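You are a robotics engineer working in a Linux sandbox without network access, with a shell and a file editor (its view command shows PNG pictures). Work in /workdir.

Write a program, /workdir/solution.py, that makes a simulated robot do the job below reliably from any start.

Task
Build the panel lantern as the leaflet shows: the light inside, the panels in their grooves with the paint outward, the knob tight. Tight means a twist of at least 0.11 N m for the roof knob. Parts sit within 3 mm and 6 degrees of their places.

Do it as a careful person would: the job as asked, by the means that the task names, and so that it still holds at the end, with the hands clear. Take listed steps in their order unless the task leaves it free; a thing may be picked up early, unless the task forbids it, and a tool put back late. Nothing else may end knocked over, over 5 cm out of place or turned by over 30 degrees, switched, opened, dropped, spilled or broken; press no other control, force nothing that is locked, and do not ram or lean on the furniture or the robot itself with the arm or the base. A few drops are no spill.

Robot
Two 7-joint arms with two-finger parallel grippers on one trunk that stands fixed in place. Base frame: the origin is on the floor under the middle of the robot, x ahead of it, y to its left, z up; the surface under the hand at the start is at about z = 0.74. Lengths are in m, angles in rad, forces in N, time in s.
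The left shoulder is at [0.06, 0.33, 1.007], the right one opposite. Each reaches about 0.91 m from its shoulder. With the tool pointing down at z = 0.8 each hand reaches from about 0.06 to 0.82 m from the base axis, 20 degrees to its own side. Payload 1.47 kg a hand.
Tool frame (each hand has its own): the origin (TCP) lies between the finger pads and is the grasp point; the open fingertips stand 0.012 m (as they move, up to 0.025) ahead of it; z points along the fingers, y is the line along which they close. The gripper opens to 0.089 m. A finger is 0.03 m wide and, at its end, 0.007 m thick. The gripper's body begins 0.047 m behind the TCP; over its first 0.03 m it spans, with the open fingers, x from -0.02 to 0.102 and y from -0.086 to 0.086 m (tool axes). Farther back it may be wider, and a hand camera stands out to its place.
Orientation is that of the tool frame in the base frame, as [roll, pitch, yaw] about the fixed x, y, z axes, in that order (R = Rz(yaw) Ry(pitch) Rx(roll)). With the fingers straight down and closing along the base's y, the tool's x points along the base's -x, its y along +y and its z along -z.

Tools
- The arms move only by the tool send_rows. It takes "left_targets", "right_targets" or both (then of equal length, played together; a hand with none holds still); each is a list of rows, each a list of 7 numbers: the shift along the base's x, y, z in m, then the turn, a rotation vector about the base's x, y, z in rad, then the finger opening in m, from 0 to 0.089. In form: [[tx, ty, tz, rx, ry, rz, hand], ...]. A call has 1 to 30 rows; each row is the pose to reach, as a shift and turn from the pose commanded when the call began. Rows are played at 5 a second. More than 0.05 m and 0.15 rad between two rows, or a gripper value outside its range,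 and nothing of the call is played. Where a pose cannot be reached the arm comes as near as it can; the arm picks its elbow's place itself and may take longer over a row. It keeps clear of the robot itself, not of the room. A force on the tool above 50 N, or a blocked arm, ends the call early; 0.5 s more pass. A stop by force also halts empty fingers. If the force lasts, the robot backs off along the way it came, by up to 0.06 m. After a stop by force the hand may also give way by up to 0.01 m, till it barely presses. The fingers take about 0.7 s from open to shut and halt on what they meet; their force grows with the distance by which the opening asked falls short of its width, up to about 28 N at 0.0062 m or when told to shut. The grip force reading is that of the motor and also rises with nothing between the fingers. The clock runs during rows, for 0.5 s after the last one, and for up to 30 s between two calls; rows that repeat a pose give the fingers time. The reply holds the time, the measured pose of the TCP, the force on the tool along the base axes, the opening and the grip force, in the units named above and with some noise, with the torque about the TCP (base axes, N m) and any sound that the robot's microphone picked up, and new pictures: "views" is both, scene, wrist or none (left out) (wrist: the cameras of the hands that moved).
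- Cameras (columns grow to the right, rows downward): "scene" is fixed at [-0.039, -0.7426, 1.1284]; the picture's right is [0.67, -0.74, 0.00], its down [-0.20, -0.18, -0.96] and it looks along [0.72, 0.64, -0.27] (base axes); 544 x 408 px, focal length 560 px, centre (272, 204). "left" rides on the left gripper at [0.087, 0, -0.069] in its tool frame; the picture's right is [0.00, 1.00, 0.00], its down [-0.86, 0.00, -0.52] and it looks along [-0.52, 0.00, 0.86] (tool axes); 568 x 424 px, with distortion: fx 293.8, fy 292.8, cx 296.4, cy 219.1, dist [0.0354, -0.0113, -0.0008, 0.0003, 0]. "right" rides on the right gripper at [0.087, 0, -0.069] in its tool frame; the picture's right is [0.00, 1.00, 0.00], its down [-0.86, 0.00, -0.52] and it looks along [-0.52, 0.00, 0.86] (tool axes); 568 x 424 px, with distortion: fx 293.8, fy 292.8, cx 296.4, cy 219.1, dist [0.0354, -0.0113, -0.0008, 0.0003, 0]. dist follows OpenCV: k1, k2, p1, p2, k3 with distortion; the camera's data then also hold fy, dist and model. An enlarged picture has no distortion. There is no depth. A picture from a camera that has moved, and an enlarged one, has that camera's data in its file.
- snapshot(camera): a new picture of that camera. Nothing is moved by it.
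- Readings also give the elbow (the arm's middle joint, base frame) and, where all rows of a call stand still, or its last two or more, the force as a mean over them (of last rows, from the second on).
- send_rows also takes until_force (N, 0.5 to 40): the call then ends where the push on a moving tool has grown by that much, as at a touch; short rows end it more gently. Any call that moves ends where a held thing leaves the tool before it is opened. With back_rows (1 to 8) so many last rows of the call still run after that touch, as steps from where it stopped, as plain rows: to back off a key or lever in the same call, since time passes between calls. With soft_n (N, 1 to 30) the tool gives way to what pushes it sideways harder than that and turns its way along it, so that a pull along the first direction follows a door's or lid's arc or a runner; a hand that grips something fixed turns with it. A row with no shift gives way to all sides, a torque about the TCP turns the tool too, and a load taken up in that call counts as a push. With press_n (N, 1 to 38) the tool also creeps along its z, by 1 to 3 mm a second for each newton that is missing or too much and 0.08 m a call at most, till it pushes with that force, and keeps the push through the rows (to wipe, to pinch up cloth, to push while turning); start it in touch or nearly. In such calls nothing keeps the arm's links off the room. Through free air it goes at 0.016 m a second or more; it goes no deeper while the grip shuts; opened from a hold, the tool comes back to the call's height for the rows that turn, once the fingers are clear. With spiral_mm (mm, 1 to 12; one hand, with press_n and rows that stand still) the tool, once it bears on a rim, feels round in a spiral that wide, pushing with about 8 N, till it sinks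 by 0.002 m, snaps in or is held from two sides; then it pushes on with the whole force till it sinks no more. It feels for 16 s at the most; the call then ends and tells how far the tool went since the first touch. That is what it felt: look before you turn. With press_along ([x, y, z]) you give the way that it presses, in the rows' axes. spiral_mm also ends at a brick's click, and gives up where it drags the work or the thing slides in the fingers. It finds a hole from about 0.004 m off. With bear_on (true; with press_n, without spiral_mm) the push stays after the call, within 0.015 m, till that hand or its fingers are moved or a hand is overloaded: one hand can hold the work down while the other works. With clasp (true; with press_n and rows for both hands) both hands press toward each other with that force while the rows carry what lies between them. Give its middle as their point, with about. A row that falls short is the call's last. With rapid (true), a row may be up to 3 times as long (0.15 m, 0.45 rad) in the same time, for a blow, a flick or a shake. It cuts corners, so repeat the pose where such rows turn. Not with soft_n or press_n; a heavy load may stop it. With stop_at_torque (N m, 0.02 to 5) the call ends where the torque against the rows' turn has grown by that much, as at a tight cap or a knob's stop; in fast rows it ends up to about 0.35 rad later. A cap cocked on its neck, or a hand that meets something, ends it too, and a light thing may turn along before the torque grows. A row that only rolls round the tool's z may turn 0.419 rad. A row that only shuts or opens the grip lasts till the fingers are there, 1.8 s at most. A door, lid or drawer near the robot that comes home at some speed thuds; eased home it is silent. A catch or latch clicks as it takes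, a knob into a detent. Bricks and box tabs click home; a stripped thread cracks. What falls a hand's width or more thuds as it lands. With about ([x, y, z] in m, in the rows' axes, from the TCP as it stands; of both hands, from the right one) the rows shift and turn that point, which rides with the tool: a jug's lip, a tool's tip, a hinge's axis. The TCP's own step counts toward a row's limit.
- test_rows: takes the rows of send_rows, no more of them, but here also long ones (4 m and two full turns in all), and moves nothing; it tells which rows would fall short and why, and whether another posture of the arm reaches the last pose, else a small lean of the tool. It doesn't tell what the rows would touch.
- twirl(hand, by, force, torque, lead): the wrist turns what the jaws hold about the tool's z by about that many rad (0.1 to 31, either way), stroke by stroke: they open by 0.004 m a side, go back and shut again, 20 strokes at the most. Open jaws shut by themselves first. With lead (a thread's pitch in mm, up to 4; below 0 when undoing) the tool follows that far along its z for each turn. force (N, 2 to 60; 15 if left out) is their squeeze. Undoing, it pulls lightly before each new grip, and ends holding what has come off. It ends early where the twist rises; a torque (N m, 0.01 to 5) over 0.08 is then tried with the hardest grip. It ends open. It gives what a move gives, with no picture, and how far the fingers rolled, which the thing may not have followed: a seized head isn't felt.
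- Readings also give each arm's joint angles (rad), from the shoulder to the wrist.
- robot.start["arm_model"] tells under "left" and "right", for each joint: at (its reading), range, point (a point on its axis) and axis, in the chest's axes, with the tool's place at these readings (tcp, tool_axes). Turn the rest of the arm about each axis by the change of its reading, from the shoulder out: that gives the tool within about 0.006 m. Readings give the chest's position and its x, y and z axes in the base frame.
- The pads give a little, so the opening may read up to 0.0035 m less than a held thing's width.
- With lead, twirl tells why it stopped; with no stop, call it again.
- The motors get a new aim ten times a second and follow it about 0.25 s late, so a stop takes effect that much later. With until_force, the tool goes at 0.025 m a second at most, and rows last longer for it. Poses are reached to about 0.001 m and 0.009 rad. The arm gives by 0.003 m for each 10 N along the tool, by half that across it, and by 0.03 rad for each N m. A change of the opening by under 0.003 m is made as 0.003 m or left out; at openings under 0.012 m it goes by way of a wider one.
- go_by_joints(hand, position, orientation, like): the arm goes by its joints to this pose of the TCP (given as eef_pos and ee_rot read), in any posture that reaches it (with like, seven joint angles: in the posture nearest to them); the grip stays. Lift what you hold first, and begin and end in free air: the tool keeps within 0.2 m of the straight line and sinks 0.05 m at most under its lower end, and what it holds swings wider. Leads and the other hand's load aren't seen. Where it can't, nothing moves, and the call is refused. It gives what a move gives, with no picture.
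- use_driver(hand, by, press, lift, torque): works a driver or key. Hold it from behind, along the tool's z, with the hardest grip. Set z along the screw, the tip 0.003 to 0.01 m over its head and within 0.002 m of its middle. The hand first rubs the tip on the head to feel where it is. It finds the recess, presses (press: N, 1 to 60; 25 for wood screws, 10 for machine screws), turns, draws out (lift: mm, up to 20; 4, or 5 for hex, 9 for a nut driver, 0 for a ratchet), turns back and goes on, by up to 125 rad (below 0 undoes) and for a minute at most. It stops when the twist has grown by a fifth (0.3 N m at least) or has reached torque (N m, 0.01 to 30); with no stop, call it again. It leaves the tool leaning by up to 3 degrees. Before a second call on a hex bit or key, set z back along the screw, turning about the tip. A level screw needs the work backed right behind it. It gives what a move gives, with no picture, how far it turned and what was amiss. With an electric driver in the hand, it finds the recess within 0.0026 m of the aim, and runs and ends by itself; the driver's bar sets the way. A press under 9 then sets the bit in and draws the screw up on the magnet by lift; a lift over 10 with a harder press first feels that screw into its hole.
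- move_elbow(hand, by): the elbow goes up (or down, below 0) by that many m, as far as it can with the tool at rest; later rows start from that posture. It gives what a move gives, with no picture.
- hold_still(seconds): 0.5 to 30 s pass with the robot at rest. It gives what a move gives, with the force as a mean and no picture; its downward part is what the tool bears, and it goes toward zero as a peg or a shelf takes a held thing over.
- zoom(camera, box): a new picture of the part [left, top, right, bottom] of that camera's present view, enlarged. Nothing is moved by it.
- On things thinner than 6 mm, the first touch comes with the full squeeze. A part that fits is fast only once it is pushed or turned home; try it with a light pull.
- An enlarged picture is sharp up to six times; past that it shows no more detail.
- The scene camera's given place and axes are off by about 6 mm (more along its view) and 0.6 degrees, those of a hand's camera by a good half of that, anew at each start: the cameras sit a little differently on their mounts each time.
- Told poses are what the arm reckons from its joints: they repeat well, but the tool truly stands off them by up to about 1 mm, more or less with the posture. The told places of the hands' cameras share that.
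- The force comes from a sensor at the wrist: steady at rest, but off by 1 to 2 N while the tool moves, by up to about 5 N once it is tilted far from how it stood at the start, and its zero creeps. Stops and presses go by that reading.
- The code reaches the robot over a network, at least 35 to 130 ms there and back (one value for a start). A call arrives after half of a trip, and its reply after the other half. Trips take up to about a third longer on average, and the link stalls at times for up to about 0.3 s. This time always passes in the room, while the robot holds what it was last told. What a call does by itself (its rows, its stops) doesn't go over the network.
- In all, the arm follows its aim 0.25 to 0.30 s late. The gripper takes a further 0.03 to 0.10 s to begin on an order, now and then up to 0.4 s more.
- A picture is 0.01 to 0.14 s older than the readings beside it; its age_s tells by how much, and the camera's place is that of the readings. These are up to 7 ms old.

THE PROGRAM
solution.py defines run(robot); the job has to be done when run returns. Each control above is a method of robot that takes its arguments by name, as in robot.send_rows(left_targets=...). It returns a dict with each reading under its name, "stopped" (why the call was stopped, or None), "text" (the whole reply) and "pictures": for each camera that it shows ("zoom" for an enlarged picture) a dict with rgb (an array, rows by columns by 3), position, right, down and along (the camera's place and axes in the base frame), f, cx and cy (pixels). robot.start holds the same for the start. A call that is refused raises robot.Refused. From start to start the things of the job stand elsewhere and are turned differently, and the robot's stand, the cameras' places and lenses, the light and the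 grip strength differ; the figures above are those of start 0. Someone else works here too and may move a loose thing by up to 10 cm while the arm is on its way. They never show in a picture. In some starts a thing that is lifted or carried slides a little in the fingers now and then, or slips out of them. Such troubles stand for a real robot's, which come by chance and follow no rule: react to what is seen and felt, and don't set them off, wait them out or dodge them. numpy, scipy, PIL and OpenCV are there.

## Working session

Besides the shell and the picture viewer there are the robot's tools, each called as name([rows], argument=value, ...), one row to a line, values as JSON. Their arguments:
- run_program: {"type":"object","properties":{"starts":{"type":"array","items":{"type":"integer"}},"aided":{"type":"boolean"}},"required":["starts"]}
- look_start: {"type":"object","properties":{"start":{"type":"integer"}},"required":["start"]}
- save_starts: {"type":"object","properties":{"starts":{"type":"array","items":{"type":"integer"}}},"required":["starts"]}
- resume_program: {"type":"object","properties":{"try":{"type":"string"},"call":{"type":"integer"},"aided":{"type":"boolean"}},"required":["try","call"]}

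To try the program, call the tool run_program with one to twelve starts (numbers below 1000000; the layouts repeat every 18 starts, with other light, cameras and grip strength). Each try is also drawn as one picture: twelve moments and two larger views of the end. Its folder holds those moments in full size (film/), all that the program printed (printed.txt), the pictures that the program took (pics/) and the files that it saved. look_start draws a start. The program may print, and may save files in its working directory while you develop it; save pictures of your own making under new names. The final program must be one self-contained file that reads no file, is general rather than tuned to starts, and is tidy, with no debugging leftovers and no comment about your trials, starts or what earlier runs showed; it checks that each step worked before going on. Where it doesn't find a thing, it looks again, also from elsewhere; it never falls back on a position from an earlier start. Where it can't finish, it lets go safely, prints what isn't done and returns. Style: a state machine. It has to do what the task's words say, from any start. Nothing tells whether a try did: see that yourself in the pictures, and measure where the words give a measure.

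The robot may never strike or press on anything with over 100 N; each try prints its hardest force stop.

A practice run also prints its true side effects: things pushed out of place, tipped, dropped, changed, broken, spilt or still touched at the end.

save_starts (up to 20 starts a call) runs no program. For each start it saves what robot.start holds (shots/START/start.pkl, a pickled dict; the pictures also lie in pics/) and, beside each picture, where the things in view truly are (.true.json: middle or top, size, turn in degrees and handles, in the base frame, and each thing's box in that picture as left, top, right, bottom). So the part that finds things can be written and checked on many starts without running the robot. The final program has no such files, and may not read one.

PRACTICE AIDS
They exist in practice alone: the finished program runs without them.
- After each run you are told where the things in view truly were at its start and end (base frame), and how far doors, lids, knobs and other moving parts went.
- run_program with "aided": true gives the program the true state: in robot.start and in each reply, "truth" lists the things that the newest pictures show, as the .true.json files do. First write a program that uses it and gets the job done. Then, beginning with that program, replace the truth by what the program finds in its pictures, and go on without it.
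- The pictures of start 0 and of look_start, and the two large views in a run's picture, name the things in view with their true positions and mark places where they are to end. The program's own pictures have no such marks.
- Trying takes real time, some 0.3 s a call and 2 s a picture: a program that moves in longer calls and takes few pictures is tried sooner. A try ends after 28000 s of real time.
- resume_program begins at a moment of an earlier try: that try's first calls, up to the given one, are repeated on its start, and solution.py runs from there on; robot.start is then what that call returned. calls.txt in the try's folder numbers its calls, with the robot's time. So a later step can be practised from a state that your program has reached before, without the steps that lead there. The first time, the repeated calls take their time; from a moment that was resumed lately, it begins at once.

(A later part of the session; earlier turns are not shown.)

run_program(starts=[248,249,250,251,252,253,254,255,256,257,258,259])

```text
start 248: the program ran to its end; ended at 685 s after 331 calls; force stops 0; side effects: none; picture: runs/048_start248/film.png
truly, at the start (base frame, m): lantern base middle [0.508, -0.018, 0.751], turned 83.0 degrees; battery tea light middle [0.69, -0.009, 0.758], turned 163.0 degrees; grooved post middle [0.627, -0.076, 0.806], turned -98.0 degrees; grooved post middle [0.619, -0.136, 0.806], turned 82.0 degrees; grooved post middle [0.686, -0.084, 0.806], turned -8.0 degrees; grooved post middle [0.678, -0.143, 0.806], turned 172.0 degrees; poured panel middle [0.518, 0.204, 0.792], turned -106.0 degrees; poured panel middle [0.563, 0.191, 0.792], turned -106.0 degrees; poured panel middle [0.604, 0.18, 0.792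], turned -106.0 degrees; poured panel middle [0.65, 0.167, 0.792], turned -106.0 degrees; lantern roof middle [0.496, -0.192, 0.76], turned -89.0 degrees; roof knob middle [0.758, -0.339, 0.754], turned 71.0 degrees; post block middle [0.652, -0.11, 0.752], turned -98.0 degrees; slotted block middle [0.584, 0.185, 0.751], turned -106.0 degrees
truly, at the end (base frame, m): lantern base middle [0.508, -0.019, 0.751], turned 83.0 degrees; battery tea light middle [0.507, -0.019, 0.774], turned 156.0 degrees; grooved post middle [0.47, 0.029, 0.806], turned -97.0 degrees; grooved post middle [0.556, 0.018, 0.806], turned 173.0 degrees; grooved post middle [0.545, -0.067, 0.806], turned 83.0 degrees; grooved post middle [0.459, -0.056, 0.806], turned -7.0 degrees; poured panel middle [0.514, 0.024, 0.806], turned 172.0 degrees; poured panel middle [0.465, -0.013, 0.806], turned -98.0 degrees; poured panel middle [0.502, -0.062, 0.806], turned -8.0 degrees; poured panel middle [0.55, -0.025, 0.806], turned 82.0 degrees; lantern roof middle [0.508, -0.019, 0.872], turned -98.0 degrees; roof knob middle [0.508, -0.019, 0.895], turned 93.0 degrees
The lantern is built.

start 249: the program ran to its end; ended at 729 s after 348 calls; force stops 0; side effects: none; picture: runs/048_start249/film.png
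truly, at the start (base frame, m): lantern base middle [0.584, -0.095, 0.751], turned -10.0 degrees; battery tea light middle [0.622, 0.224, 0.758], turned 94.0 degrees; grooved post middle [0.659, -0.229, 0.806], turned -87.0 degrees; grooved post middle [0.662, -0.288, 0.806], turned 93.0 degrees; grooved post middle [0.719, -0.225, 0.806], turned 3.0 degrees; grooved post middle [0.722, -0.285, 0.806], turned -177.0 degrees; poured panel middle [0.5, 0.067, 0.792], turned -87.0 degrees; poured panel middle [0.547, 0.07, 0.792], turned -87.0 degrees; poured panel middle [0.59, 0.073, 0.792], turned -87.0 degrees; poured panel middle [0.637, 0.075, 0.792], turned -87.0 degrees; lantern roof middle [0.53, -0.348, 0.76], turned -139.0 degrees; roof knob middle [0.708, -0.352, 0.754], turned -92.0 degrees; post block middle [0.69, -0.257, 0.752], turned -87.0 degrees; slotted block middle [0.569, 0.071, 0.751], turned -87.0 degrees
truly, at the end (base frame, m): lantern base middle [0.55, -0.072, 0.751], turned -11.0 degrees; battery tea light middle [0.55, -0.072, 0.774], turned 54.0 degrees; grooved post middle [0.516, -0.022, 0.806], turned -101.0 degrees; grooved post middle [0.6, -0.038, 0.806], turned 170.0 degrees; grooved post middle [0.584, -0.122, 0.806], turned 79.0 degrees; grooved post middle [0.5, -0.106, 0.806], turned -11.0 degrees; poured panel middle [0.558, -0.03, 0.806], turned 170.0 degrees; poured panel middle [0.508, -0.063, 0.806], turned -101.0 degrees; poured panel middle [0.542, -0.114, 0.806], turned -11.0 degrees; poured panel middle [0.593, -0.08, 0.806], turned 79.0 degrees; lantern roof middle [0.55, -0.072, 0.872], turned 170.0 degrees; roof knob middle [0.55, -0.072, 0.895], turned -77.0 degrees
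PICK: the knob is not where it was
The lantern is built.

start 250: the program ran to its end; ended at 689 s after 330 calls; force stops 0; side effects: none; picture: runs/048_start250/film.png
truly, at the start (base frame, m): lantern base middle [0.538, 0.01, 0.751], turned -92.0 degrees; battery tea light middle [0.496, 0.18, 0.758], turned 86.0 degrees; grooved post middle [0.595, -0.168, 0.806], turned -91.0 degrees; grooved post middle [0.594, -0.228, 0.806], turned 89.0 degrees; grooved post middle [0.655, -0.17, 0.806], turned -1.0 degrees; grooved post middle [0.654, -0.23, 0.806], turned 179.0 degrees; poured panel middle [0.586, 0.154, 0.792], turned -87.0 degrees; poured panel middle [0.633, 0.157, 0.792], turned -87.0 degrees; poured panel middle [0.676, 0.159, 0.792], turned -87.0 degrees; poured panel middle [0.723, 0.162, 0.792], turned -87.0 degrees; lantern roof middle [0.691, -0.438, 0.76], turned -140.0 degrees; roof knob middle [0.527, -0.343, 0.754], turned -169.0 degrees; post block middle [0.624, -0.199, 0.752], turned -91.0 degrees; slotted block middle [0.655, 0.158, 0.751], turned -87.0 degrees
truly, at the end (base frame, m): lantern base middle [0.538, 0.01, 0.751], turned -96.0 degrees; battery tea light middle [0.538, 0.01, 0.774], turned 50.0 degrees; grooved post middle [0.5, 0.058, 0.806], turned -96.0 degrees; grooved post middle [0.586, 0.048, 0.806], turned 174.0 degrees; grooved post middle [0.576, -0.037, 0.806], turned 84.0 degrees; grooved post middle [0.491, -0.028, 0.806], turned -6.0 degrees; poured panel middle [0.544, 0.053, 0.806], turned 173.0 degrees; poured panel middle [0.496, 0.016, 0.806], turned -97.0 degrees; poured panel middle [0.534, -0.033, 0.806], turned -7.0 degrees; poured panel middle [0.581, 0.005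, 0.806], turned 83.0 degrees; lantern roof middle [0.538, 0.01, 0.872], turned -97.0 degrees; roof knob middle [0.538, 0.01, 0.895], turned -148.0 degrees
The lantern is built.

start 251: the program ran to its end; ended at 968 s after 456 calls; force stops 0; side effects: none; picture: runs/048_start251/film.png
truly, at the start (base frame, m): lantern base middle [0.64, -0.065, 0.751], turned 141.0 degrees; battery tea light middle [0.492, 0.015, 0.758], turned 73.0 degrees; grooved post middle [0.664, -0.227, 0.806], turned -116.0 degrees; grooved post middle [0.638, -0.281, 0.806], turned 64.0 degrees; grooved post middle [0.718, -0.253, 0.806], turned -26.0 degrees; grooved post middle [0.692, -0.307, 0.806], turned 154.0 degrees; poured panel middle [0.573, 0.098, 0.792], turned -72.0 degrees; poured panel middle [0.618, 0.112, 0.792], turned -72.0 degrees; poured panel middle [0.658, 0.125, 0.792], turned -72.0 degrees; poured panel middle [0.703, 0.14, 0.792], turned -72.0 degrees; lantern roof middle [0.502, -0.364, 0.76], turned 43.0 degrees; roof knob middle [0.695, -0.388, 0.754], turned 4.0 degrees; slotted block middle [0.638, 0.119, 0.751], turned -72.0 degrees
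truly, at the end (base frame, m): lantern base middle [0.562, -0.059, 0.751], turned 126.0 degrees; battery tea light middle [0.562, -0.059, 0.774], turned 48.0 degrees; grooved post middle [0.572, 0.0, 0.806], turned -144.0 degrees; grooved post middle [0.622, -0.069, 0.806], turned 126.0 degrees; grooved post middle [0.552, -0.119, 0.806], turned 36.0 degrees; grooved post middle [0.502, -0.049, 0.806], turned -54.0 degrees; poured panel middle [0.597, -0.034, 0.806], turned 125.0 degrees; poured panel middle [0.538, -0.024, 0.806], turned -145.0 degrees; poured panel middle [0.527, -0.084, 0.806], turned -55.0 degrees; poured panel middle [0.587, -0.095, 0.806], turned 35.0 degrees; lantern roof middle [0.562, -0.059, 0.872], turned 126.0 degrees; roof knob middle [0.562, -0.059, 0.895], turned 40.0 degrees
ALIGN: the left hand did not arrive: stopped in row 7 (left hand): the held thing left the tool; the commanded pose is now the measured one
PICK: the right hand met something on its way down
CHOOSE: the panel is not where it was
The lantern is built.

start 252: the program ran to its end; ended at 2162 s after 1080 calls; force stops 0; side effects: none; picture: runs/048_start252/film.png
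truly, at the start (base frame, m): lantern base middle [0.704, -0.036, 0.751], turned 178.0 degrees; battery tea light middle [0.614, 0.244, 0.758], turned 39.0 degrees; grooved post middle [0.673, -0.194, 0.806], turned -82.0 degrees; grooved post middle [0.681, -0.253, 0.806], turned 98.0 degrees; grooved post middle [0.733, -0.186, 0.806], turned 8.0 degrees; grooved post middle [0.741, -0.245, 0.806], turned -172.0 degrees; poured panel middle [0.537, 0.118, 0.792], turned -81.0 degrees; poured panel middle [0.584, 0.126, 0.792], turned -81.0 degrees; poured panel middle [0.626, 0.133, 0.792], turned -81.0 degrees; poured panel middle [0.673, 0.14, 0.792], turned -81.0 degrees; lantern roof middle [0.657, -0.386, 0.76], turned 26.0 degrees; roof knob middle [0.549, -0.041, 0.754], turned -74.0 degrees; slotted block middle [0.605, 0.129, 0.751], turned -81.0 degrees
truly, at the end (base frame, m): lantern base middle [0.59, -0.021, 0.751], turned 176.0 degrees; battery tea light middle [0.59, -0.021, 0.774], turned 35.0 degrees; grooved post middle [0.55, 0.024, 0.806], turned -94.0 degrees; grooved post middle [0.636, 0.019, 0.806], turned 176.0 degrees; grooved post middle [0.631, -0.067, 0.806], turned 87.0 degrees; grooved post middle [0.545, -0.061, 0.806], turned -4.0 degrees; poured panel middle [0.593, 0.022, 0.806], turned 177.0 degrees; poured panel middle [0.547, -0.019, 0.806], turned -94.0 degrees; poured panel middle [0.588, -0.064, 0.806], turned -4.0 degrees; poured panel middle [0.633, -0.023, 0.806], turned 86.0 degrees; lantern roof middle [0.59, -0.021, 0.872], turned -3.0 degrees; roof knob middle [0.46, 0.039, 0.754], turned -147.0 degrees
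ALIGN: the right hand did not arrive: stopped in row 9 (right hand): the held thing left the tool; the commanded pose is now the measured one
PICK: the right hand did not arrive: stopped in row 4 (right hand): the held thing left the tool; the commanded pose is now the measured one
Not done: the knob.

start 253: the program ran to its end; ended at 1077 s after 625 calls; force stops 0; side effects: none; picture: runs/048_start253/film.png
truly, at the start (base frame, m): lantern base middle [0.645, -0.109, 0.751], turned 6.0 degrees; battery tea light middle [0.755, 0.22, 0.758], turned 136.0 degrees; grooved post middle [0.673, -0.253, 0.806], turned -84.0 degrees; grooved post middle [0.679, -0.313, 0.806], turned 96.0 degrees; grooved post middle [0.733, -0.247, 0.806], turned 6.0 degrees; grooved post middle [0.739, -0.307, 0.806], turned -174.0 degrees; poured panel middle [0.541, 0.066, 0.792], turned -83.0 degrees; poured panel middle [0.588, 0.072, 0.792], turned -83.0 degrees; poured panel middle [0.63, 0.077, 0.792], turned -83.0 degrees; poured panel middle [0.677, 0.083, 0.792], turned -83.0 degrees; lantern roof middle [0.556, -0.303, 0.76], turned -7.0 degrees; roof knob middle [0.699, -0.471, 0.754], turned -43.0 degrees; slotted block middle [0.609, 0.075, 0.751], turned -83.0 degrees; post block middle [0.706, -0.28, 0.752], turned -84.0 degrees
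truly, at the end (base frame, m): lantern base middle [0.573, -0.066, 0.751], turned 21.0 degrees; battery tea light middle [0.573, -0.065, 0.774], turned 93.0 degrees; grooved post middle [0.598, -0.01, 0.806], turned -159.0 degrees; grooved post middle [0.517, -0.041, 0.806], turned -69.0 degrees; grooved post middle [0.548, -0.121, 0.806], turned 21.0 degrees; grooved post middle [0.629, -0.091, 0.806], turned 111.0 degrees; poured panel middle [0.558, -0.026, 0.806], turned -159.0 degrees; poured panel middle [0.532, -0.082, 0.806], turned -69.0 degrees; poured panel middle [0.589, -0.106, 0.806], turned 21.0 degrees; poured panel middle [0.614, -0.05, 0.806], turned 111.0 degrees; lantern roof middle [0.573, -0.065, 0.872], turned 21.0 degrees; roof knob middle [0.736, -0.558, 0.754], turned 88.0 degrees
ALIGN: the left hand did not arrive: stopped in row 9 (left hand): the held thing left the tool; the commanded pose is now the measured one
ALIGN: the right hand did not arrive: stopped in row 8 (right hand): the held thing left the tool; the commanded pose is now the measured one
A knob is not found.
Not done: the knob.

start 254: the program ran to its end; ended at 767 s after 378 calls; force stops 0; side effects: none; picture: runs/048_start254/film.png
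truly, at the start (base frame, m): lantern base middle [0.643, -0.03, 0.751], turned -66.0 degrees; battery tea light middle [0.625, 0.255, 0.758], turned 122.0 degrees; grooved post middle [0.663, -0.207, 0.806], turned -91.0 degrees; grooved post middle [0.662, -0.267, 0.806], turned 89.0 degrees; grooved post middle [0.723, -0.208, 0.806], turned -1.0 degrees; grooved post middle [0.722, -0.268, 0.806], turned 179.0 degrees; poured panel middle [0.564, 0.13, 0.792], turned -94.0 degrees; poured panel middle [0.611, 0.127, 0.792], turned -94.0 degrees; poured panel middle [0.654, 0.124, 0.792], turned -94.0 degrees; poured panel middle [0.701, 0.121, 0.792], turned -94.0 degrees; lantern roof middle [0.552, -0.272, 0.76], turned 88.0 degrees; roof knob middle [0.632, -0.414, 0.754], turned 172.0 degrees; slotted block middle [0.632, 0.125, 0.751], turned -94.0 degrees; post block middle [0.692, -0.238, 0.752], turned -91.0 degrees
truly, at the end (base frame, m): lantern base middle [0.59, -0.033, 0.751], turned -61.0 degrees; battery tea light middle [0.589, -0.033, 0.774], turned 90.0 degrees; grooved post middle [0.532, -0.016, 0.806], turned -61.0 degrees; grooved post middle [0.607, 0.025, 0.806], turned -152.0 degrees; grooved post middle [0.648, -0.051, 0.806], turned 118.0 degrees; grooved post middle [0.572, -0.092, 0.806], turned 28.0 degrees; poured panel middle [0.57, 0.005, 0.806], turned -152.0 degrees; poured panel middle [0.552, -0.053, 0.806], turned -62.0 degrees; poured panel middle [0.61, -0.071, 0.806], turned 28.0 degrees; poured panel middle [0.628, -0.012, 0.806], turned 118.0 degrees; lantern roof middle [0.59, -0.033, 0.872], turned 118.0 degrees; roof knob middle [0.59, -0.033, 0.895], turned -160.0 degrees
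PICK: the roof is not where it was
The lantern is built.

start 255: the program ran to its end; ended at 867 s after 463 calls; force stops 0; side effects: none; picture: runs/048_start255/film.png
truly, at the start (base frame, m): lantern base middle [0.574, -0.025, 0.751], turned 171.0 degrees; battery tea light middle [0.723, 0.277, 0.758], turned 86.0 degrees; grooved post middle [0.633, -0.183, 0.806], turned -90.0 degrees; grooved post middle [0.633, -0.243, 0.806], turned 90.0 degrees; grooved post middle [0.693, -0.183, 0.806], turned 0.0 degrees; grooved post middle [0.693, -0.243, 0.806], turned -180.0 degrees; poured panel middle [0.499, 0.188, 0.792], turned -102.0 degrees; poured panel middle [0.545, 0.178, 0.792], turned -102.0 degrees; poured panel middle [0.587, 0.169, 0.792], turned -102.0 degrees; poured panel middle [0.633, 0.16, 0.792], turned -102.0 degrees; lantern roof middle [0.565, -0.362, 0.76], turned -14.0 degrees; roof knob middle [0.729, -0.324, 0.754], turned 134.0 degrees; slotted block middle [0.566, 0.174, 0.751], turned -102.0 degrees
truly, at the end (base frame, m): lantern base middle [0.572, -0.026, 0.751], turned 166.0 degrees; battery tea light middle [0.572, -0.026, 0.774], turned 42.0 degrees; grooved post middle [0.541, 0.027, 0.806], turned -104.0 degrees; grooved post middle [0.625, 0.005, 0.806], turned 166.0 degrees; grooved post middle [0.603, -0.079, 0.806], turned 76.0 degrees; grooved post middle [0.52, -0.057, 0.806], turned -15.0 degrees; poured panel middle [0.583, 0.016, 0.806], turned 165.0 degrees; poured panel middle [0.53, -0.015, 0.806], turned -105.0 degrees; poured panel middle [0.561, -0.067, 0.806], turned -15.0 degrees; poured panel middle [0.614, -0.037, 0.806], turned 75.0 degrees; lantern roof middle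 [0.572, -0.026, 0.872], turned -15.0 degrees; roof knob middle [0.572, -0.026, 0.895], turned 149.0 degrees
The lantern is built.

start 256: the program ran to its end; ended at 967 s after 503 calls; force stops 0; side effects: none; picture: runs/048_start256/film.png
truly, at the start (base frame, m): lantern base middle [0.698, -0.075, 0.751], turned -70.0 degrees; battery tea light middle [0.524, 0.0, 0.758], turned 5.0 degrees; grooved post middle [0.706, -0.298, 0.806], turned -87.0 degrees; grooved post middle [0.709, -0.358, 0.806], turned 93.0 degrees; grooved post middle [0.766, -0.295, 0.806], turned 3.0 degrees; grooved post middle [0.769, -0.354, 0.806], turned -177.0 degrees; poured panel middle [0.635, 0.147, 0.792], turned -103.0 degrees; poured panel middle [0.681, 0.137, 0.792], turned -103.0 degrees; poured panel middle [0.722, 0.127, 0.792], turned -103.0 degrees; poured panel middle [0.768, 0.117, 0.792], turned -103.0 degrees; lantern roof middle [0.586, -0.309, 0.76], turned -87.0 degrees; roof knob middle [0.502, -0.149, 0.754], turned 77.0 degrees; slotted block middle [0.701, 0.132, 0.751], turned -103.0 degrees
truly, at the end (base frame, m): lantern base middle [0.605, -0.012, 0.751], turned -69.0 degrees; battery tea light middle [0.605, -0.012, 0.774], turned -4.0 degrees; grooved post middle [0.63, 0.044, 0.806], turned -159.0 degrees; grooved post middle [0.55, 0.013, 0.806], turned -69.0 degrees; grooved post middle [0.581, -0.067, 0.806], turned 21.0 degrees; grooved post middle [0.661, -0.036, 0.806], turned 111.0 degrees; poured panel middle [0.59, 0.029, 0.806], turned -159.0 degrees; poured panel middle [0.565, -0.027, 0.806], turned -69.0 degrees; poured panel middle [0.621, -0.052, 0.806], turned 21.0 degrees; poured panel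 middle [0.646, 0.004, 0.806], turned 112.0 degrees; lantern roof middle [0.605, -0.012, 0.872], turned -69.0 degrees; roof knob middle [0.605, -0.012, 0.895], turned 98.0 degrees
The lantern is built.

start 257: the program ran to its end; ended at 917 s after 529 calls; force stops 0; side effects: none; picture: runs/048_start257/film.png
truly, at the start (base frame, m): lantern base middle [0.601, -0.025, 0.751], turned 39.0 degrees; battery tea light middle [0.747, 0.016, 0.758], turned -132.0 degrees; grooved post middle [0.657, -0.255, 0.806], turned -83.0 degrees; grooved post middle [0.664, -0.314, 0.806], turned 97.0 degrees; grooved post middle [0.717, -0.248, 0.806], turned 7.0 degrees; grooved post middle [0.724, -0.307, 0.806], turned -173.0 degrees; poured panel middle [0.557, 0.193, 0.792], turned -97.0 degrees; poured panel middle [0.604, 0.187, 0.792], turned -97.0 degrees; poured panel middle [0.646, 0.182, 0.792], turned -97.0 degrees; poured panel middle [0.693, 0.176, 0.792], turned -97.0 degrees; lantern roof middle [0.524, -0.356, 0.76], turned 118.0 degrees; roof knob middle [0.557, -0.204, 0.754], turned -72.0 degrees; peg board middle [0.618, 0.715, 0.753], turned -90.0 degrees
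truly, at the end (base frame, m): lantern base middle [0.594, -0.019, 0.751], turned 31.0 degrees; battery tea light middle [0.593, -0.019, 0.774], turned -160.0 degrees; grooved post middle [0.608, 0.04, 0.806], turned -149.0 degrees; grooved post middle [0.535, -0.004, 0.806], turned -59.0 degrees; grooved post middle [0.579, -0.078, 0.806], turned 31.0 degrees; grooved post middle [0.653, -0.033, 0.806], turned 121.0 degrees; poured panel middle [0.572, 0.019, 0.806], turned -149.0 degrees; poured panel middle [0.557, -0.04, 0.806], turned -60.0 degrees; poured panel middle [0.616, -0.056, 0.806], turned 30.0 degrees; poured panel middle [0.631, 0.004, 0.806], turned 121.0 degrees; lantern roof middle [0.594, -0.018, 0.872], turned 121.0 degrees; roof knob middle [0.594, -0.018, 0.895], turned -40.0 degrees
The lantern is built.

start 258: the program ran to its end; ended at 1010 s after 533 calls; force stops 0; side effects: none; picture: runs/048_start258/film.png
truly, at the start (base frame, m): lantern base middle [0.605, -0.035, 0.751], turned -99.0 degrees; battery tea light middle [0.466, 0.024, 0.758], turned -72.0 degrees; grooved post middle [0.699, -0.201, 0.806], turned -109.0 degrees; grooved post middle [0.679, -0.258, 0.806], turned 71.0 degrees; grooved post middle [0.755, -0.22, 0.806], turned -19.0 degrees; grooved post middle [0.736, -0.277, 0.806], turned 161.0 degrees; poured panel middle [0.527, 0.148, 0.792], turned -72.0 degrees; poured panel middle [0.572, 0.163, 0.792], turned -72.0 degrees; poured panel middle [0.613, 0.176, 0.792], turned -72.0 degrees; poured panel middle [0.657, 0.191, 0.792], turned -72.0 degrees; lantern roof middle [0.546, -0.288, 0.76], turned 62.0 degrees; roof knob middle [0.721, -0.083, 0.754], turned -58.0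 degrees; slotted block middle [0.592, 0.169, 0.751], turned -72.0 degrees
truly, at the end (base frame, m): lantern base middle [0.582, -0.028, 0.751], turned -110.0 degrees; battery tea light middle [0.581, -0.028, 0.774], turned -83.0 degrees; grooved post middle [0.556, 0.027, 0.806], turned -110.0 degrees; grooved post middle [0.637, -0.003, 0.806], turned 160.0 degrees; grooved post middle [0.607, -0.083, 0.806], turned 70.0 degrees; grooved post middle [0.526, -0.054, 0.806], turned -20.0 degrees; poured panel middle [0.597, 0.012, 0.806], turned 159.0 degrees; poured panel middle [0.541, -0.013, 0.806], turned -111.0 degrees; poured panel middle [0.566, -0.069, 0.806], turned -21.0 degrees; poured panel middle [0.622, -0.044, 0.806], turned 69.0 degrees; lantern roof middle [0.581, -0.029, 0.872], turned 70.0 degrees; roof knob middle [0.581, -0.029, 0.895], turned -78.0 degrees
ALIGN: the left hand did not arrive: stopped in row 5 (left hand): the held thing left the tool; the commanded pose is now the measured one
PICK: the roof is not where it was
The lantern is built.

start 259: the program ran to its end; ended at 987 s after 510 calls; force stops 0; side effects: none; picture: runs/048_start259/film.png
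truly, at the start (base frame, m): lantern base middle [0.681, -0.02, 0.751], turned 11.0 degrees; battery tea light middle [0.507, 0.06, 0.758], turned 95.0 degrees; grooved post middle [0.673, -0.191, 0.806], turned -90.0 degrees; grooved post middle [0.673, -0.251, 0.806], turned 90.0 degrees; grooved post middle [0.733, -0.19, 0.806], turned 0.0 degrees; grooved post middle [0.733, -0.25, 0.806], turned -180.0 degrees; poured panel middle [0.549, 0.215, 0.792], turned -118.0 degrees; poured panel middle [0.591, 0.193, 0.792], turned -118.0 degrees; poured panel middle [0.629, 0.174, 0.792], turned -118.0 degrees; poured panel middle [0.671, 0.152, 0.792], turned -118.0 degrees; lantern roof middle [0.527, -0.326, 0.76], turned 132.0 degrees; roof knob middle [0.603, -0.155, 0.754], turned -156.0 degrees; slotted block middle [0.61, 0.183, 0.751], turned -118.0 degrees; post block middle [0.703, -0.22, 0.752], turned -90.0 degrees
truly, at the end (base frame, m): lantern base middle [0.618, 0.003, 0.751], turned 22.0 degrees; battery tea light middle [0.617, 0.004, 0.774], turned 88.0 degrees; grooved post middle [0.562, 0.027, 0.806], turned -68.0 degrees; grooved post middle [0.642, 0.059, 0.806], turned -158.0 degrees; grooved post middle [0.674, -0.021, 0.806], turned 112.0 degrees; grooved post middle [0.594, -0.053, 0.806], turned 22.0 degrees; poured panel middle [0.602, 0.043, 0.806], turned -157.0 degrees; poured panel middle [0.578, -0.013, 0.806], turned -68.0 degrees; poured panel middle [0.635, -0.037, 0.806], turned 22.0 degrees; poured panel middle [0.658, 0.019, 0.806], turned 112.0 degrees; lantern roof middle [0.618, 0.003, 0.872], turned 113.0 degrees; roof knob middle [0.618, 0.003, 0.895], turned -164.0 degrees
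ALIGN: the right hand lost what it held
The lantern is built.
```

```bash
cd /workdir; cat runs/048_start252/printed.txt | cut -c1-200; grep -n "held thing\|twirl" runs/048_start252/calls.txt | cut -c1-220 | head -30; echo; grep -n "held thing\|twirl" runs/048_start253/calls.txt | cut -c1-220 | head; head -5 runs/048_start252/calls.txt | cut -c1-250; cat pic.py
```

```text
ALIGN: the right hand did not arrive: stopped in row 9 (right hand): the held thing left the tool; the commanded pose is now the measured one
PICK: the right hand did not arrive: stopped in row 4 (right hand): the held thing left the tool; the commanded pose is now the measured one
Not done: the knob.

1 4.8 s go_by_joints
2 5.8 s send_rows
3 5.8 s snapshot
4 9.3 s go_by_joints
5 10.3 s send_rows
"""pic.py RUN FROM TO [cols scale step]: montage of the program's pictures between two calls"""
import sys,glob,cv2,numpy as np
R='/workdir/runs/'+sys.argv[1]; a,b=map(int,sys.argv[2:4]); cols=int((sys.argv+[4])[4]); k=float(sys.argv[5]) if len(sys.argv)>5 else .7; st=int(sys.argv[6]) if len(sys.argv)>6 else 1
pc=[int(c[0]) for c in map(str.split,open(R+'/calls.txt')) if c[-1] in('zoom','snapshot')]
files=sorted(glob.glob(R+'/pics/*.png'),key=lambda f:int(f.split('/')[-1].split('_')[0]))[-len(pc):]
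ims=[]
for n,f in [x for x in zip(pc,files) if a<=x[0]<=b][::st]:
    im=cv2.resize(cv2.imread(f),(int(568*k),int(424*k)),interpolation=cv2.INTER_AREA); cv2.putText(im,str(n),(4,20),0,.7,(255,255,255),2); ims.append(im)
ims+=[ims[0]*0]*(-len(ims)%cols); cv2.imwrite(sys.argv[7] if len(sys.argv)>7 else '/tmp/p.png',np.vstack([np.hstack(ims[i:i+cols]) for i in range(0,len(ims),cols)])); print(len(ims))
```

```bash
cd /workdir; cat src/60_plan.py
```

```text
# ---------------------------------------------------------------- planning

MEETING_PLACE = (0.45, 0, 1.03)
BASE_OUTLINE = skin(boxes((-64, 64, -64, 64, 10, 10)), 10 * MM)
BASE_CORNERS = np.array([(*corner, 0) for corner in rectangle(64, 64)]) * MM
Slide = collections.namedtuple('Slide', 'part arm start way is_hooked')
Pull = collections.namedtuple('Pull', 'part arm start way opening')


def level_shifts(*lengths):
    return [(far * np.array([np.cos(angle), np.sin(angle), 0]), far)
            for angle in np.arange(16) * 22.5 * DEG for far in lengths]


class Move:
    """A part on its way to a seat: a pose in the frame of `host`, or in the base frame if that is None."""

    def __init__(self, part, arm, grasp, host, seat, entry, then=None):
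        self.part, self.arm, self.grasp, self.host, self.seat, self.entry = part, arm, grasp, host, seat, entry
        self.then = then                    # the move of the other hand, if that takes the part over at the seat
        self.tries = 0                      # at the seat
        self.is_first = True                # no trouble has come up yet
        self.gauged = False                 # whether a touch has told how far the part hangs down
        self.goal = None                    # the tool's pose once the part is seated

    @property
    def is_empty(self):
        return self.arm.gap < self.grasp.width - 3.6 * MM

    @property
    def target(self):
        return self.host.pose @ self.seat if self.host else self.seat

    def take_hold(self):
        """Notes where the part is in the hand: the pads have centred it, but not drawn it along."""
        off = carry(inverse(self.arm.pose) @ self.part.pose, self.grasp.tool[:3, 3])
        self.part.carrier, self.part.local = self.arm, pose(off * (1, 0, 1)) @ inverse(self.grasp.tool)


class Planner:
    def __init__(self, bench, arms):
        self.bench, self.arms = bench, arms

    def roomy(self, arm, m, body):
        """The pose, drawn toward the shoulder until it is in reach and the body is clear of the leaflet."""
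        m, leaflet = arm.drawn_in(m), self.bench.leaflet
        while leaflet not in self.bench.lost and distance_to(
                carry(m, body[::3]), leaflet.pose, leaflet.shape.solids).min() < 0.012:
            m = shifted(m, 0.006 * arm.inward(m))
        return m

    def way_up(self, arm, m, body):
        """Poses that lead from m up until the body (points in the tool frame) is above all things."""
        rise = self.bench.free_height() - carry(m, body)[:, 2].min()
        if rise <= 0:
            return []
        return [arm.drawn_in(shifted(m, UP * h), 0.003) for h in np.linspace(0, rise, int(rise / 0.03) + 2)[1:]]

    def route(self, arm, goal, body):
        """Two lists of poses from where the hand is to the goal: up and across above all things, then down."""
        up, down = self.way_up(arm, arm.aim, body), self.way_up(arm, goal, body)[::-1] + [goal]
        across = arm.line(([arm.aim] + up)[-1], down[0], 0.035)
        return up + [self.roomy(arm, m, body) for m in across[:-1]] + down[:1], down[1:]

    def vantage(self, arm, point, turn=0.0, tilt=30 * DEG, distance=0.22):
        """A pose above all things from which the camera sees the point."""
        m, body = arm.looking_at(point, arm.bearing(point) + turn, tilt, distance), hand_skin(arm.opening)
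        return self.roomy(arm, shifted(m, UP * max(0, self.bench.free_height() - carry(m, body)[:, 2].min())), body)

    @staticmethod
    def strain(arm, m, rise):
        """How awkward it is for the arm to work between a pose and `rise` above it."""
        low, high = arm.posture(m), arm.posture(shifted(m, UP * rise))
        spare = min(low.spare, high.spare)
        if spare < 0.004 or abs(low.twist) > arm.MOST_TWIST or low.bend < 0.05 or m[2, 2] > -0.45:
            return np.inf
        failures = sum(length((m - other)[:2, 3]) < 0.04 and length(turn_between(m, other)) < 0.3
                       for other in arm.shortfalls)
        return 0.06 * low.twist ** 2 + 15 * max(0, 0.03 - spare) + 3 * max(0, 0.3 - low.bend) + 3 * failures

    def is_clear(self, arm, part, grasp, m, entry, margin):
        """Whether there is room at a tool pose and up from it: for the hand, and beyond `entry` for the part."""
        hand = np.concatenate([hand_skin(grasp.opening), skin(finger_boxes(grasp.width))])
        load = carry(inverse(grasp.tool), part.shape.skin)
        near = [shifted(m, step * way_back(m)) for step in (0, 0.015, 0.03)]
        return all(self.bench.is_free(carry(tool, hand), part).all()
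                   and (tool[2, 3] - m[2, 3] < entry + 0.014 or self.bench.room(carry(tool, load), [part]) > margin)
                   for tool in near + self.way_up(arm, near[-1], np.concatenate([hand, load])))

    def can_pick(self, arm, part, grasp):
        """Whether there is room to take the part and to lift it, out of a slot or groove too."""
        margin = min(-1.8 * MM, self.bench.room(part.points[part.points[:, 2] > TABLE_Z + 0.035], [part]) - MM)
        return self.is_clear(arm, part, grasp, part.pose @ grasp.tool, 0.016, margin)

    def best_move(self, part, choices, host, seats, entry, holder=None):
        """The easiest way to take the part to a seat, or None; seats(arm, grasp) lists costs and seats."""
        options = []
        for arm, (index, grasp) in itertools.product([holder] if holder else self.arms, enumerate(choices)):
            pick = 0 if holder else self.strain(arm, part.pose @ grasp.tool, 0.025) + grasp.cost
            for cost, seat in seats(arm, grasp) if pick < np.inf else ():
                move = Move(part, arm, grasp, host, seat, entry)
                cost += pick + self.strain(arm, move.target @ grasp.tool, entry + 0.012)
                if cost < np.inf:
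                    options.append((cost, index, move))
        can_pick = functools.cache(lambda arm, k: holder or self.can_pick(arm, part, choices[k]))
        fits_in = (move for _, index, move in sorted(options, key=lambda option: option[0])
                   if can_pick(move.arm, index))
        return next((move for move in itertools.islice(fits_in, 300) if self.is_clear(
            move.arm, part, move.grasp, move.target @ move.grasp.tool, entry, 2 * MM)), None)

    def move_in(self, part, host, seat, choices=None, holder=None):
        """A move that builds the part in."""
        turns = np.arange(0, 2 * np.pi - 0.01, part.shape.period or 30 * DEG)
        seats = [(0, seat @ upright(0, 0, 0, turn)) for turn in turns]
        return self.best_move(part, choices or FOR_BUILDING[part.shape], host, lambda *_: seats,
                              ENTRY[part.shape], holder)

    def move_to_slot(self, part, choices, holder=None):
        """A move that stands a panel, held by its faces, in its block."""
        def slots(arm, grasp):
            places = [(self.bench.panel_block.pose @ m)[:3, 3] for m in PANEL_SLOTS if grasp.width < 0.01]
            return [(4 * length(place - arm.shoulder), m @ upright(0, 0, 0, turn))
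                    for m, place in zip(PANEL_SLOTS, places) for turn in (0, np.pi)
                    if length(place - part.place) > 0.02]

        return self.best_move(part, choices, self.bench.panel_block, slots, 14 * MM, holder)

    def meeting(self, giver, grasp, then):
        """The cost and the move that bring a part to where in the air it passes most easily from hand to hand."""
        leans, options = np.arange(-45, 46, 15) * DEG, []
        for heading, tilt, roll in itertools.product(np.arange(24) * 15 * DEG, leans, leans):
            taking = tool_pose(MEETING_PLACE, heading, tilt, roll)
            giving = taking @ inverse(then.grasp.tool) @ grasp.tool
            apart = giver.sign * (taking - giving)[1, 2]        # each hand comes from its own side
            if apart > 0.8:
                cost = (self.strain(giver, giving, 0) + self.strain(then.arm, taking, 0)
                        + max(giving[2, 2], taking[2, 2]))
                options.append((3 * cost - apart, giving @ inverse(grasp.tool)))
        cost, m = min(options, key=lambda option: option[0], default=(np.inf, None))
        return cost, Move(then.part, giver, grasp, None, m, 0, then)

    def move_by_both(self, part, host, seat):
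        """A move in which one hand takes a panel as it lies, and the other takes it over as building needs."""
        options, choices = [], self.grasps_anyhow(part)
        for (giver, taker), hold in itertools.product(itertools.permutations(self.arms), FOR_BUILDING[PANEL]):
            then = self.move_in(part, host, seat, [hold], taker) or self.move_to_slot(part, [hold], taker)
            for grasp in choices if then else ():
                room = distance_to(carry(hold.tool, hand_skin(hold.opening)),
                                   grasp.tool, hand_boxes(grasp.opening)).min()
                cost = self.strain(giver, part.pose @ grasp.tool, 0.025) + grasp.cost + 0.5 * (then.host is not host)
                if room > 8 * MM and cost < np.inf:
                    options.append((cost + 4 * abs(grasp.pads[2, 3] - PANEL.middle[2]), giver, grasp, then))
        best, least = None, np.inf
        fits = (option for option in sorted(options, key=lambda option: option[0])
                if self.can_pick(option[1], part, option[2]))
        for cost, giver, grasp, then in itertools.islice(fits, 16):
            more, move = self.meeting(giver, grasp, then)
            if cost + more < least:
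                best, least = move, cost + more
        return best

    def grasps_anyhow(self, part):
        """Ways to take a part as it lies, each with as much of it between the pads as there is room for."""
        m, shape, out = part.pose, part.shape, []
        level = upright(0, 0, 0, 0 if shape.period else np.arctan2(m[2, 1], m[2, 0]))
        shifts = np.array([(aside, 0, depth) for depth in range(-12, 15) for aside in (0, 5, -5, 10, -10)]) * MM
        for family, (places, *sizes) in enumerate(FOR_MOVING[shape]):
            width, opening, half = np.array(sizes) * MM
            tips = np.array([(x * MM, side * (gap / 2 + out), tip_ahead(gap)) for out in (7 * MM, 0)
                             for gap in (width, opening) for x in (-15, 0, 15) for side in (1, -1)]) + shifts[:, None]
            for pads, tilt in itertools.product(level @ places, np.arange(-180, 180, 10) * DEG):
                tool = tool_at(pads, width, tilt, 0)
                if (m @ tool)[2, 2] > -0.55:
                    continue
                free = self.bench.is_free(carry(m @ tool, tips.reshape(-1, 3)), part).reshape(len(shifts), -1).all(1)
                free &= distance_to(tips[:, :12].reshape(-1, 3),
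                                    inverse(tool), shape.solids).reshape(-1, 12).min(1) > MM
                axis = carry(inverse(tool) @ pads, np.linspace(-half, half, 25)[:, None] * UP) - shifts[:, None]
                behind_tips = tip_ahead(width) - axis[..., 2]
                held = ((np.abs(axis[..., 0]) < 14 * MM) & (behind_tips > 0) & (behind_tips < 0.03)).mean(1)
                merit = free * held * (1 + 30 * np.minimum(shifts[:, 2], half / 2) - 10 * np.abs(shifts[:, 0]))
                best = merit.argmax()
                tool = tool @ pose(shifts[best])
                if merit[best] > 0.15 and distance_to(shape.skin, tool, hand_boxes(opening)).min() > 0.5 * MM:
                    cost = 0.2 * family + 2 * (1 + (m @ tool)[2, 2]) + (m @ tool)[2, 1] ** 2 + 1.2 * (1.3 - merit[best])
                    out.append(Grasp(tool, pads, width, opening, 2 * half * held[best],
                                     freedom(2, 1.5, 2, 1, 3, 1), cost))
        return out

    def free_spots(self, part, arm, keep_off):
        """Costs and places of a few spots on the table, near the part and with room round them."""
        bench, radius = self.bench, max(part.shape.radius, part.shape.height / 2)
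        places = grid(np.arange(0.42, 0.72, 0.02), np.arange(-0.56, 0.34, 0.02), TABLE_Z).reshape(-1, 3)
        rooms = np.minimum(bench.gaps(places + 0.01 * UP, [part], 0.2),
                           np.linalg.norm((places[:, None] - keep_off)[..., :2], axis=2).min(1, initial=1)) - radius
        spots = []
        for place, room in zip(places, rooms):
            edge = bench.inside_table(place[None]) - radius
            if room + radius - part.shape.radius > 0.01 and edge > 0.005 and length((place - arm.shoulder)[:2]) < 0.63:
                cramped = max(0, 0.06 - room) + max(0, 0.04 - edge)
                if part.shape is PANEL:     # either hand may have to take it from there
                    cramped += max(0, max(length((place - other.shoulder)[:2]) for other in self.arms) - 0.63)
                spots.append((2 * length((place - part.middle)[:2]) + 10 * cramped, place))
        chosen = []
        for cost, place in sorted(spots, key=lambda spot: spot[0]):
            if len(chosen) < 3 and all(length(place - other) > 0.05 for _, other in chosen):
                chosen.append((cost, place))
        return chosen

    def move_aside(self, part, grasp=None, keep_off=np.zeros((0, 3)), slots=True):
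        """A move that leaves the part upright where it is easy to take, or else lying so that it can be stood up."""
        shape, choices = part.shape, [grasp] if grasp else self.grasps_anyhow(part)
        holder = part.carrier if grasp else None
        spots = {arm: self.free_spots(part, arm, keep_off) for arm in self.arms}

        def standing(arm, _):
            return [(cost, upright(*place, yaw)) for cost, place in spots[arm] for yaw in np.arange(12) * 30 * DEG]

        def leaning(arm, grasp):
            rolls = (35, -35) if grasp.width < 0.01 else [0]
            for tilt, roll in itertools.product((0, 25, -25, 55, -55), rolls):
                m = tool_pose((0, 0, 0), 0, tilt * DEG, roll * DEG) @ inverse(grasp.tool)
                lowest = min(carry(m, shape.skin)[:, 2].min(),
                             carry(m @ grasp.tool, hand_skin(grasp.width))[:, 2].min() - 0.5 * MM)
                m = shifted(m, carry(m, shape.middle) * (-1, -1, 0) - lowest * UP)
                for (cost, place), turn in itertools.product(spots[arm], np.arange(-120, 121, 40) * DEG):
                    if lean_of(m) < RIGHTS_ITSELF[shape]:
                        cost += 2 * lean_of(m)
                    else:
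                        across = abs(wrap(np.arctan2(m[1, 2], m[0, 2]) + turn))
                        cost += 4 + 3 * abs(lean_of(m) - QUARTER) + abs(across - 100 * DEG * (shape is not PANEL))
                    yield cost, upright(*place, arm.bearing(place) + turn) @ m

        if shape is PANEL:
            move = slots and self.move_to_slot(part, choices, holder)
        else:
            move = self.best_move(part, choices, None, standing, 4 * MM, holder)
        return move or self.best_move(part, choices, None, leaning, 4 * MM, holder)

    def ways_out(self, part):
        """Level shifts that would bring a part into the open, the best first."""
        bench, points, options = self.bench, part.points[::2] + 3 * MM * UP, []
        before, low = np.minimum(bench.gaps(points, [part]), 2 * MM), part.points[:, 2].min()
        for way, far in level_shifts(0.03, 0.06, 0.09, 0.13):
            spot = (part.middle + way) * (1, 1, 0)
            floor = low if bench.room([spot + (low - 6 * MM) * UP], [part]) < -3 * MM else TABLE_Z
            outline = (points + way) * (1, 1, 0) + (floor + 0.02) * UP
            rub = max((before - bench.gaps(points + share * way, [part])).max()
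                      for share in np.arange(0.01, far + MM, 0.01) / far)
            if bench.inside_table(outline[::5]) > 0.005 and rub < 4 * MM:
                room = 8 * bench.room(outline, [part], 0.02) + 5 * bench.room([spot + (floor + 0.09) * UP], [part], 0.1)
                remote = max(0, min(length((spot - arm.shoulder)[:2]) for arm in self.arms) - 0.62)
                options.append((far - room + 50 * rub + 3 * remote, way))
        return [way for _, way in sorted(options, key=lambda option: option[0])]

    def hooks(self, part, heading):
        """Poses of the shut fingers with one corner in a panel's heart, leaning so as to draw it toward the heading."""
        heart = carry(part.pose, (0, 0, 47 * MM))
        floor = TABLE_Z + 22 * MM * (self.bench.room([heart - 8 * MM * UP], [part]) < -2 * MM)
        normal = part.pose[:3, 1] * np.sign(part.pose[2, 1])
        for turn, lean, side in itertools.product((0, 40, -40, 80, -80), (25, 40, 10), (-1, 1)):
            m = tool_pose((0, 0, 0), heading + (turn + 90 * (side + 1)) * DEG, side * lean * DEG)
            corner = carry(m, (-15 * MM * side, 0, tip_ahead(0))) + 5 * MM * m[:3, 2] * (1, 1, 0)
            if part.shape is PANEL and normal[2] > 0.7 and side * normal @ m[:3, 0] > 0.3:
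                yield shifted(m, (*heart[:2], max(floor + MM, heart[2] - 0.01)) - corner)

    def pushes(self, part, heading):
        """Poses of the shut fingers just behind a part that is to go toward the heading."""
        ahead, fingers = np.array([np.cos(heading), np.sin(heading), 0]), finger_boxes(0.0)
        leans = ((0, 0), (25, 0), (-25, 0), (0, 20), (0, -20))
        for floor, (tilt, roll), turn in itertools.product(TABLE_Z + np.array([1, 9, 23, 25]) * MM, leans, range(4)):
            m = tool_pose((0, 0, 0), heading + turn * QUARTER, tilt * DEG, roll * DEG)
            m = shifted(m, (part.middle - tip_ahead(0) * m[:3, 2]) * (1, 1, 0)
                        + (floor - carry(m, hand_skin(0.0))[:, 2].min()) * UP)
            if distance_to(part.points, m, fingers).min() < 4 * MM:
                while min(distance_to(part.points, shifted(m, up * UP), fingers).min()
                          for up in (0, 0.02, 0.05, 0.08)) < 4 * MM:
                    m = shifted(m, -2 * MM * ahead)
                for aside in (0, 0.012, -0.012)[:1 + turn % 2 * 2]:
                    pushed = shifted(m, 0.012 * ahead + aside * np.cross(UP, ahead))
                    if distance_to(part.points, pushed, fingers).min() < -2 * MM:
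                        yield shifted(m, aside * np.cross(UP, ahead))

    def slide(self, part):
        """A way to slide a part into the open with the shut fingers, or None."""
        hand, arms = hand_skin(0.0), sorted(self.arms, key=lambda arm: length(part.middle - arm.shoulder))
        for way in self.ways_out(part)[:24]:
            heading, way = np.arctan2(way[1], way[0]), way * (1 + 6 * MM / length(way))
            for m, arm, is_hooked in ((m, arm, poses == self.hooks) for poses in (self.hooks, self.pushes)
                                      for m in poses(part, heading) for arm in arms):
                tools = [shifted(m, share * way) for share in np.linspace(0, 1, 8)]
                if (all(self.strain(arm, tool, 0.02) < np.inf for tool in tools[::7])
                        and all(self.bench.is_free(carry(tool, hand), part).all()
                                for tool in tools + self.way_up(arm, m, hand))):
                    return Slide(part, arm, m, way, is_hooked)
        return None

    def pull(self, part):
        """A way to draw the lantern away from a part beside it, by something that is built in; or None."""
        bench, base, ways = self.bench, self.bench.base, []
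        built = [t for t in bench.parts[::-1] if t.seat is not None]
        away = (base.place - part.middle) * (1, 1, 0)
        for way, far in level_shifts(0.03, 0.05, 0.07) if 0.06 < length(away) < 0.16 else ():
            gain = length(away + way) - length(away)
            stops = [shifted(base.pose, share * way) for share in np.linspace(0.3, 1, 6)]
            if (gain > 0.02 and self.base_spare(stops[-1]) > -0.004
                    and bench.inside_table(carry(stops[-1], BASE_CORNERS)) > 0.003
                    and all(bench.room(carry(m, BASE_OUTLINE), built + [base]) > 2 * MM for m in stops)):
                ways.append((0.5 * far - gain, way))
        for _, way in sorted(ways, key=lambda option: option[0])[:1]:
            holds = []
            for handle, arm in itertools.product((t for t in built if t.shape is not PANEL), self.arms):
                for grasp in FOR_BUILDING[handle.shape]:
                    m = handle.pose @ grasp.tool
                    askew = 1 - abs(m[:3, 1] @ way) / length(way)       # it tips less if a pad's face draws it
                    strain = self.strain(arm, m, 0.03) + self.strain(arm, shifted(m, way), 0.03)
                    holds.append((strain + grasp.cost + 2 * askew, handle, arm, grasp))
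            for cost, handle, arm, grasp in sorted(holds, key=lambda hold: hold[0]):
                if cost < np.inf and self.can_pick(arm, handle, grasp):
                    return Pull(part, arm, handle.pose @ grasp.tool, way, grasp.opening)
        return None

    def base_spare(self, m):
        """The reach left over for building on a base at this pose."""
        panel_arm = min(self.arms, key=lambda arm: length(self.bench.panel_block.place - arm.shoulder))
        top = m[2, 3] + 0.215
        spares = [arm.posture(tool_pose((*m[:2, 3], top - 0.02), 0)).spare for arm in self.arms]
        return min(spares + [panel_arm.posture(tool_pose((*(m @ seat)[:2, 3], top), 0)).spare for seat in PANEL_SEATS])

    def base_path(self):
        """The shortest way to slide the base to where both arms can build on it, as places 1 cm apart."""
        bench, step = self.bench, 0.005
        base, small = bench.base, [bench.light, bench.knob]
        movable = [t for t in bench.all if t is base or t.carrier is base or t in small]
        outline, corners = carry(base.pose, BASE_OUTLINE), carry(base.pose, BASE_CORNERS)
        queue, done = [(0.0, [(0, 0)])], set()
        while queue:
            cost, path = heapq.heappop(queue)
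            if path[-1] in done or cost > 0.4:
                continue
            done.add(path[-1])
            by = np.array([*path[-1], 0]) * step
            room = bench.room(outline + by, movable)
            if len(path) > 1 and (room < 0.002 or bench.inside_table(corners + by) < 0.003):
                continue
            if room > 0.012 and self.base_spare(shifted(base.pose, by)) > 0.016:
                return [base.place + np.array([*cell, 0]) * step for cell in path]
            for i, j in itertools.product((-1, 0, 1), repeat=2):
                further = step * np.hypot(i, j) * (1 + 150 * max(0, 0.014 - room))
                heapq.heappush(queue, (cost + further, path + [(path[-1][0] + i, path[-1][1] + j)]))
        raise Trouble('there is no room to bring the base within reach')
```

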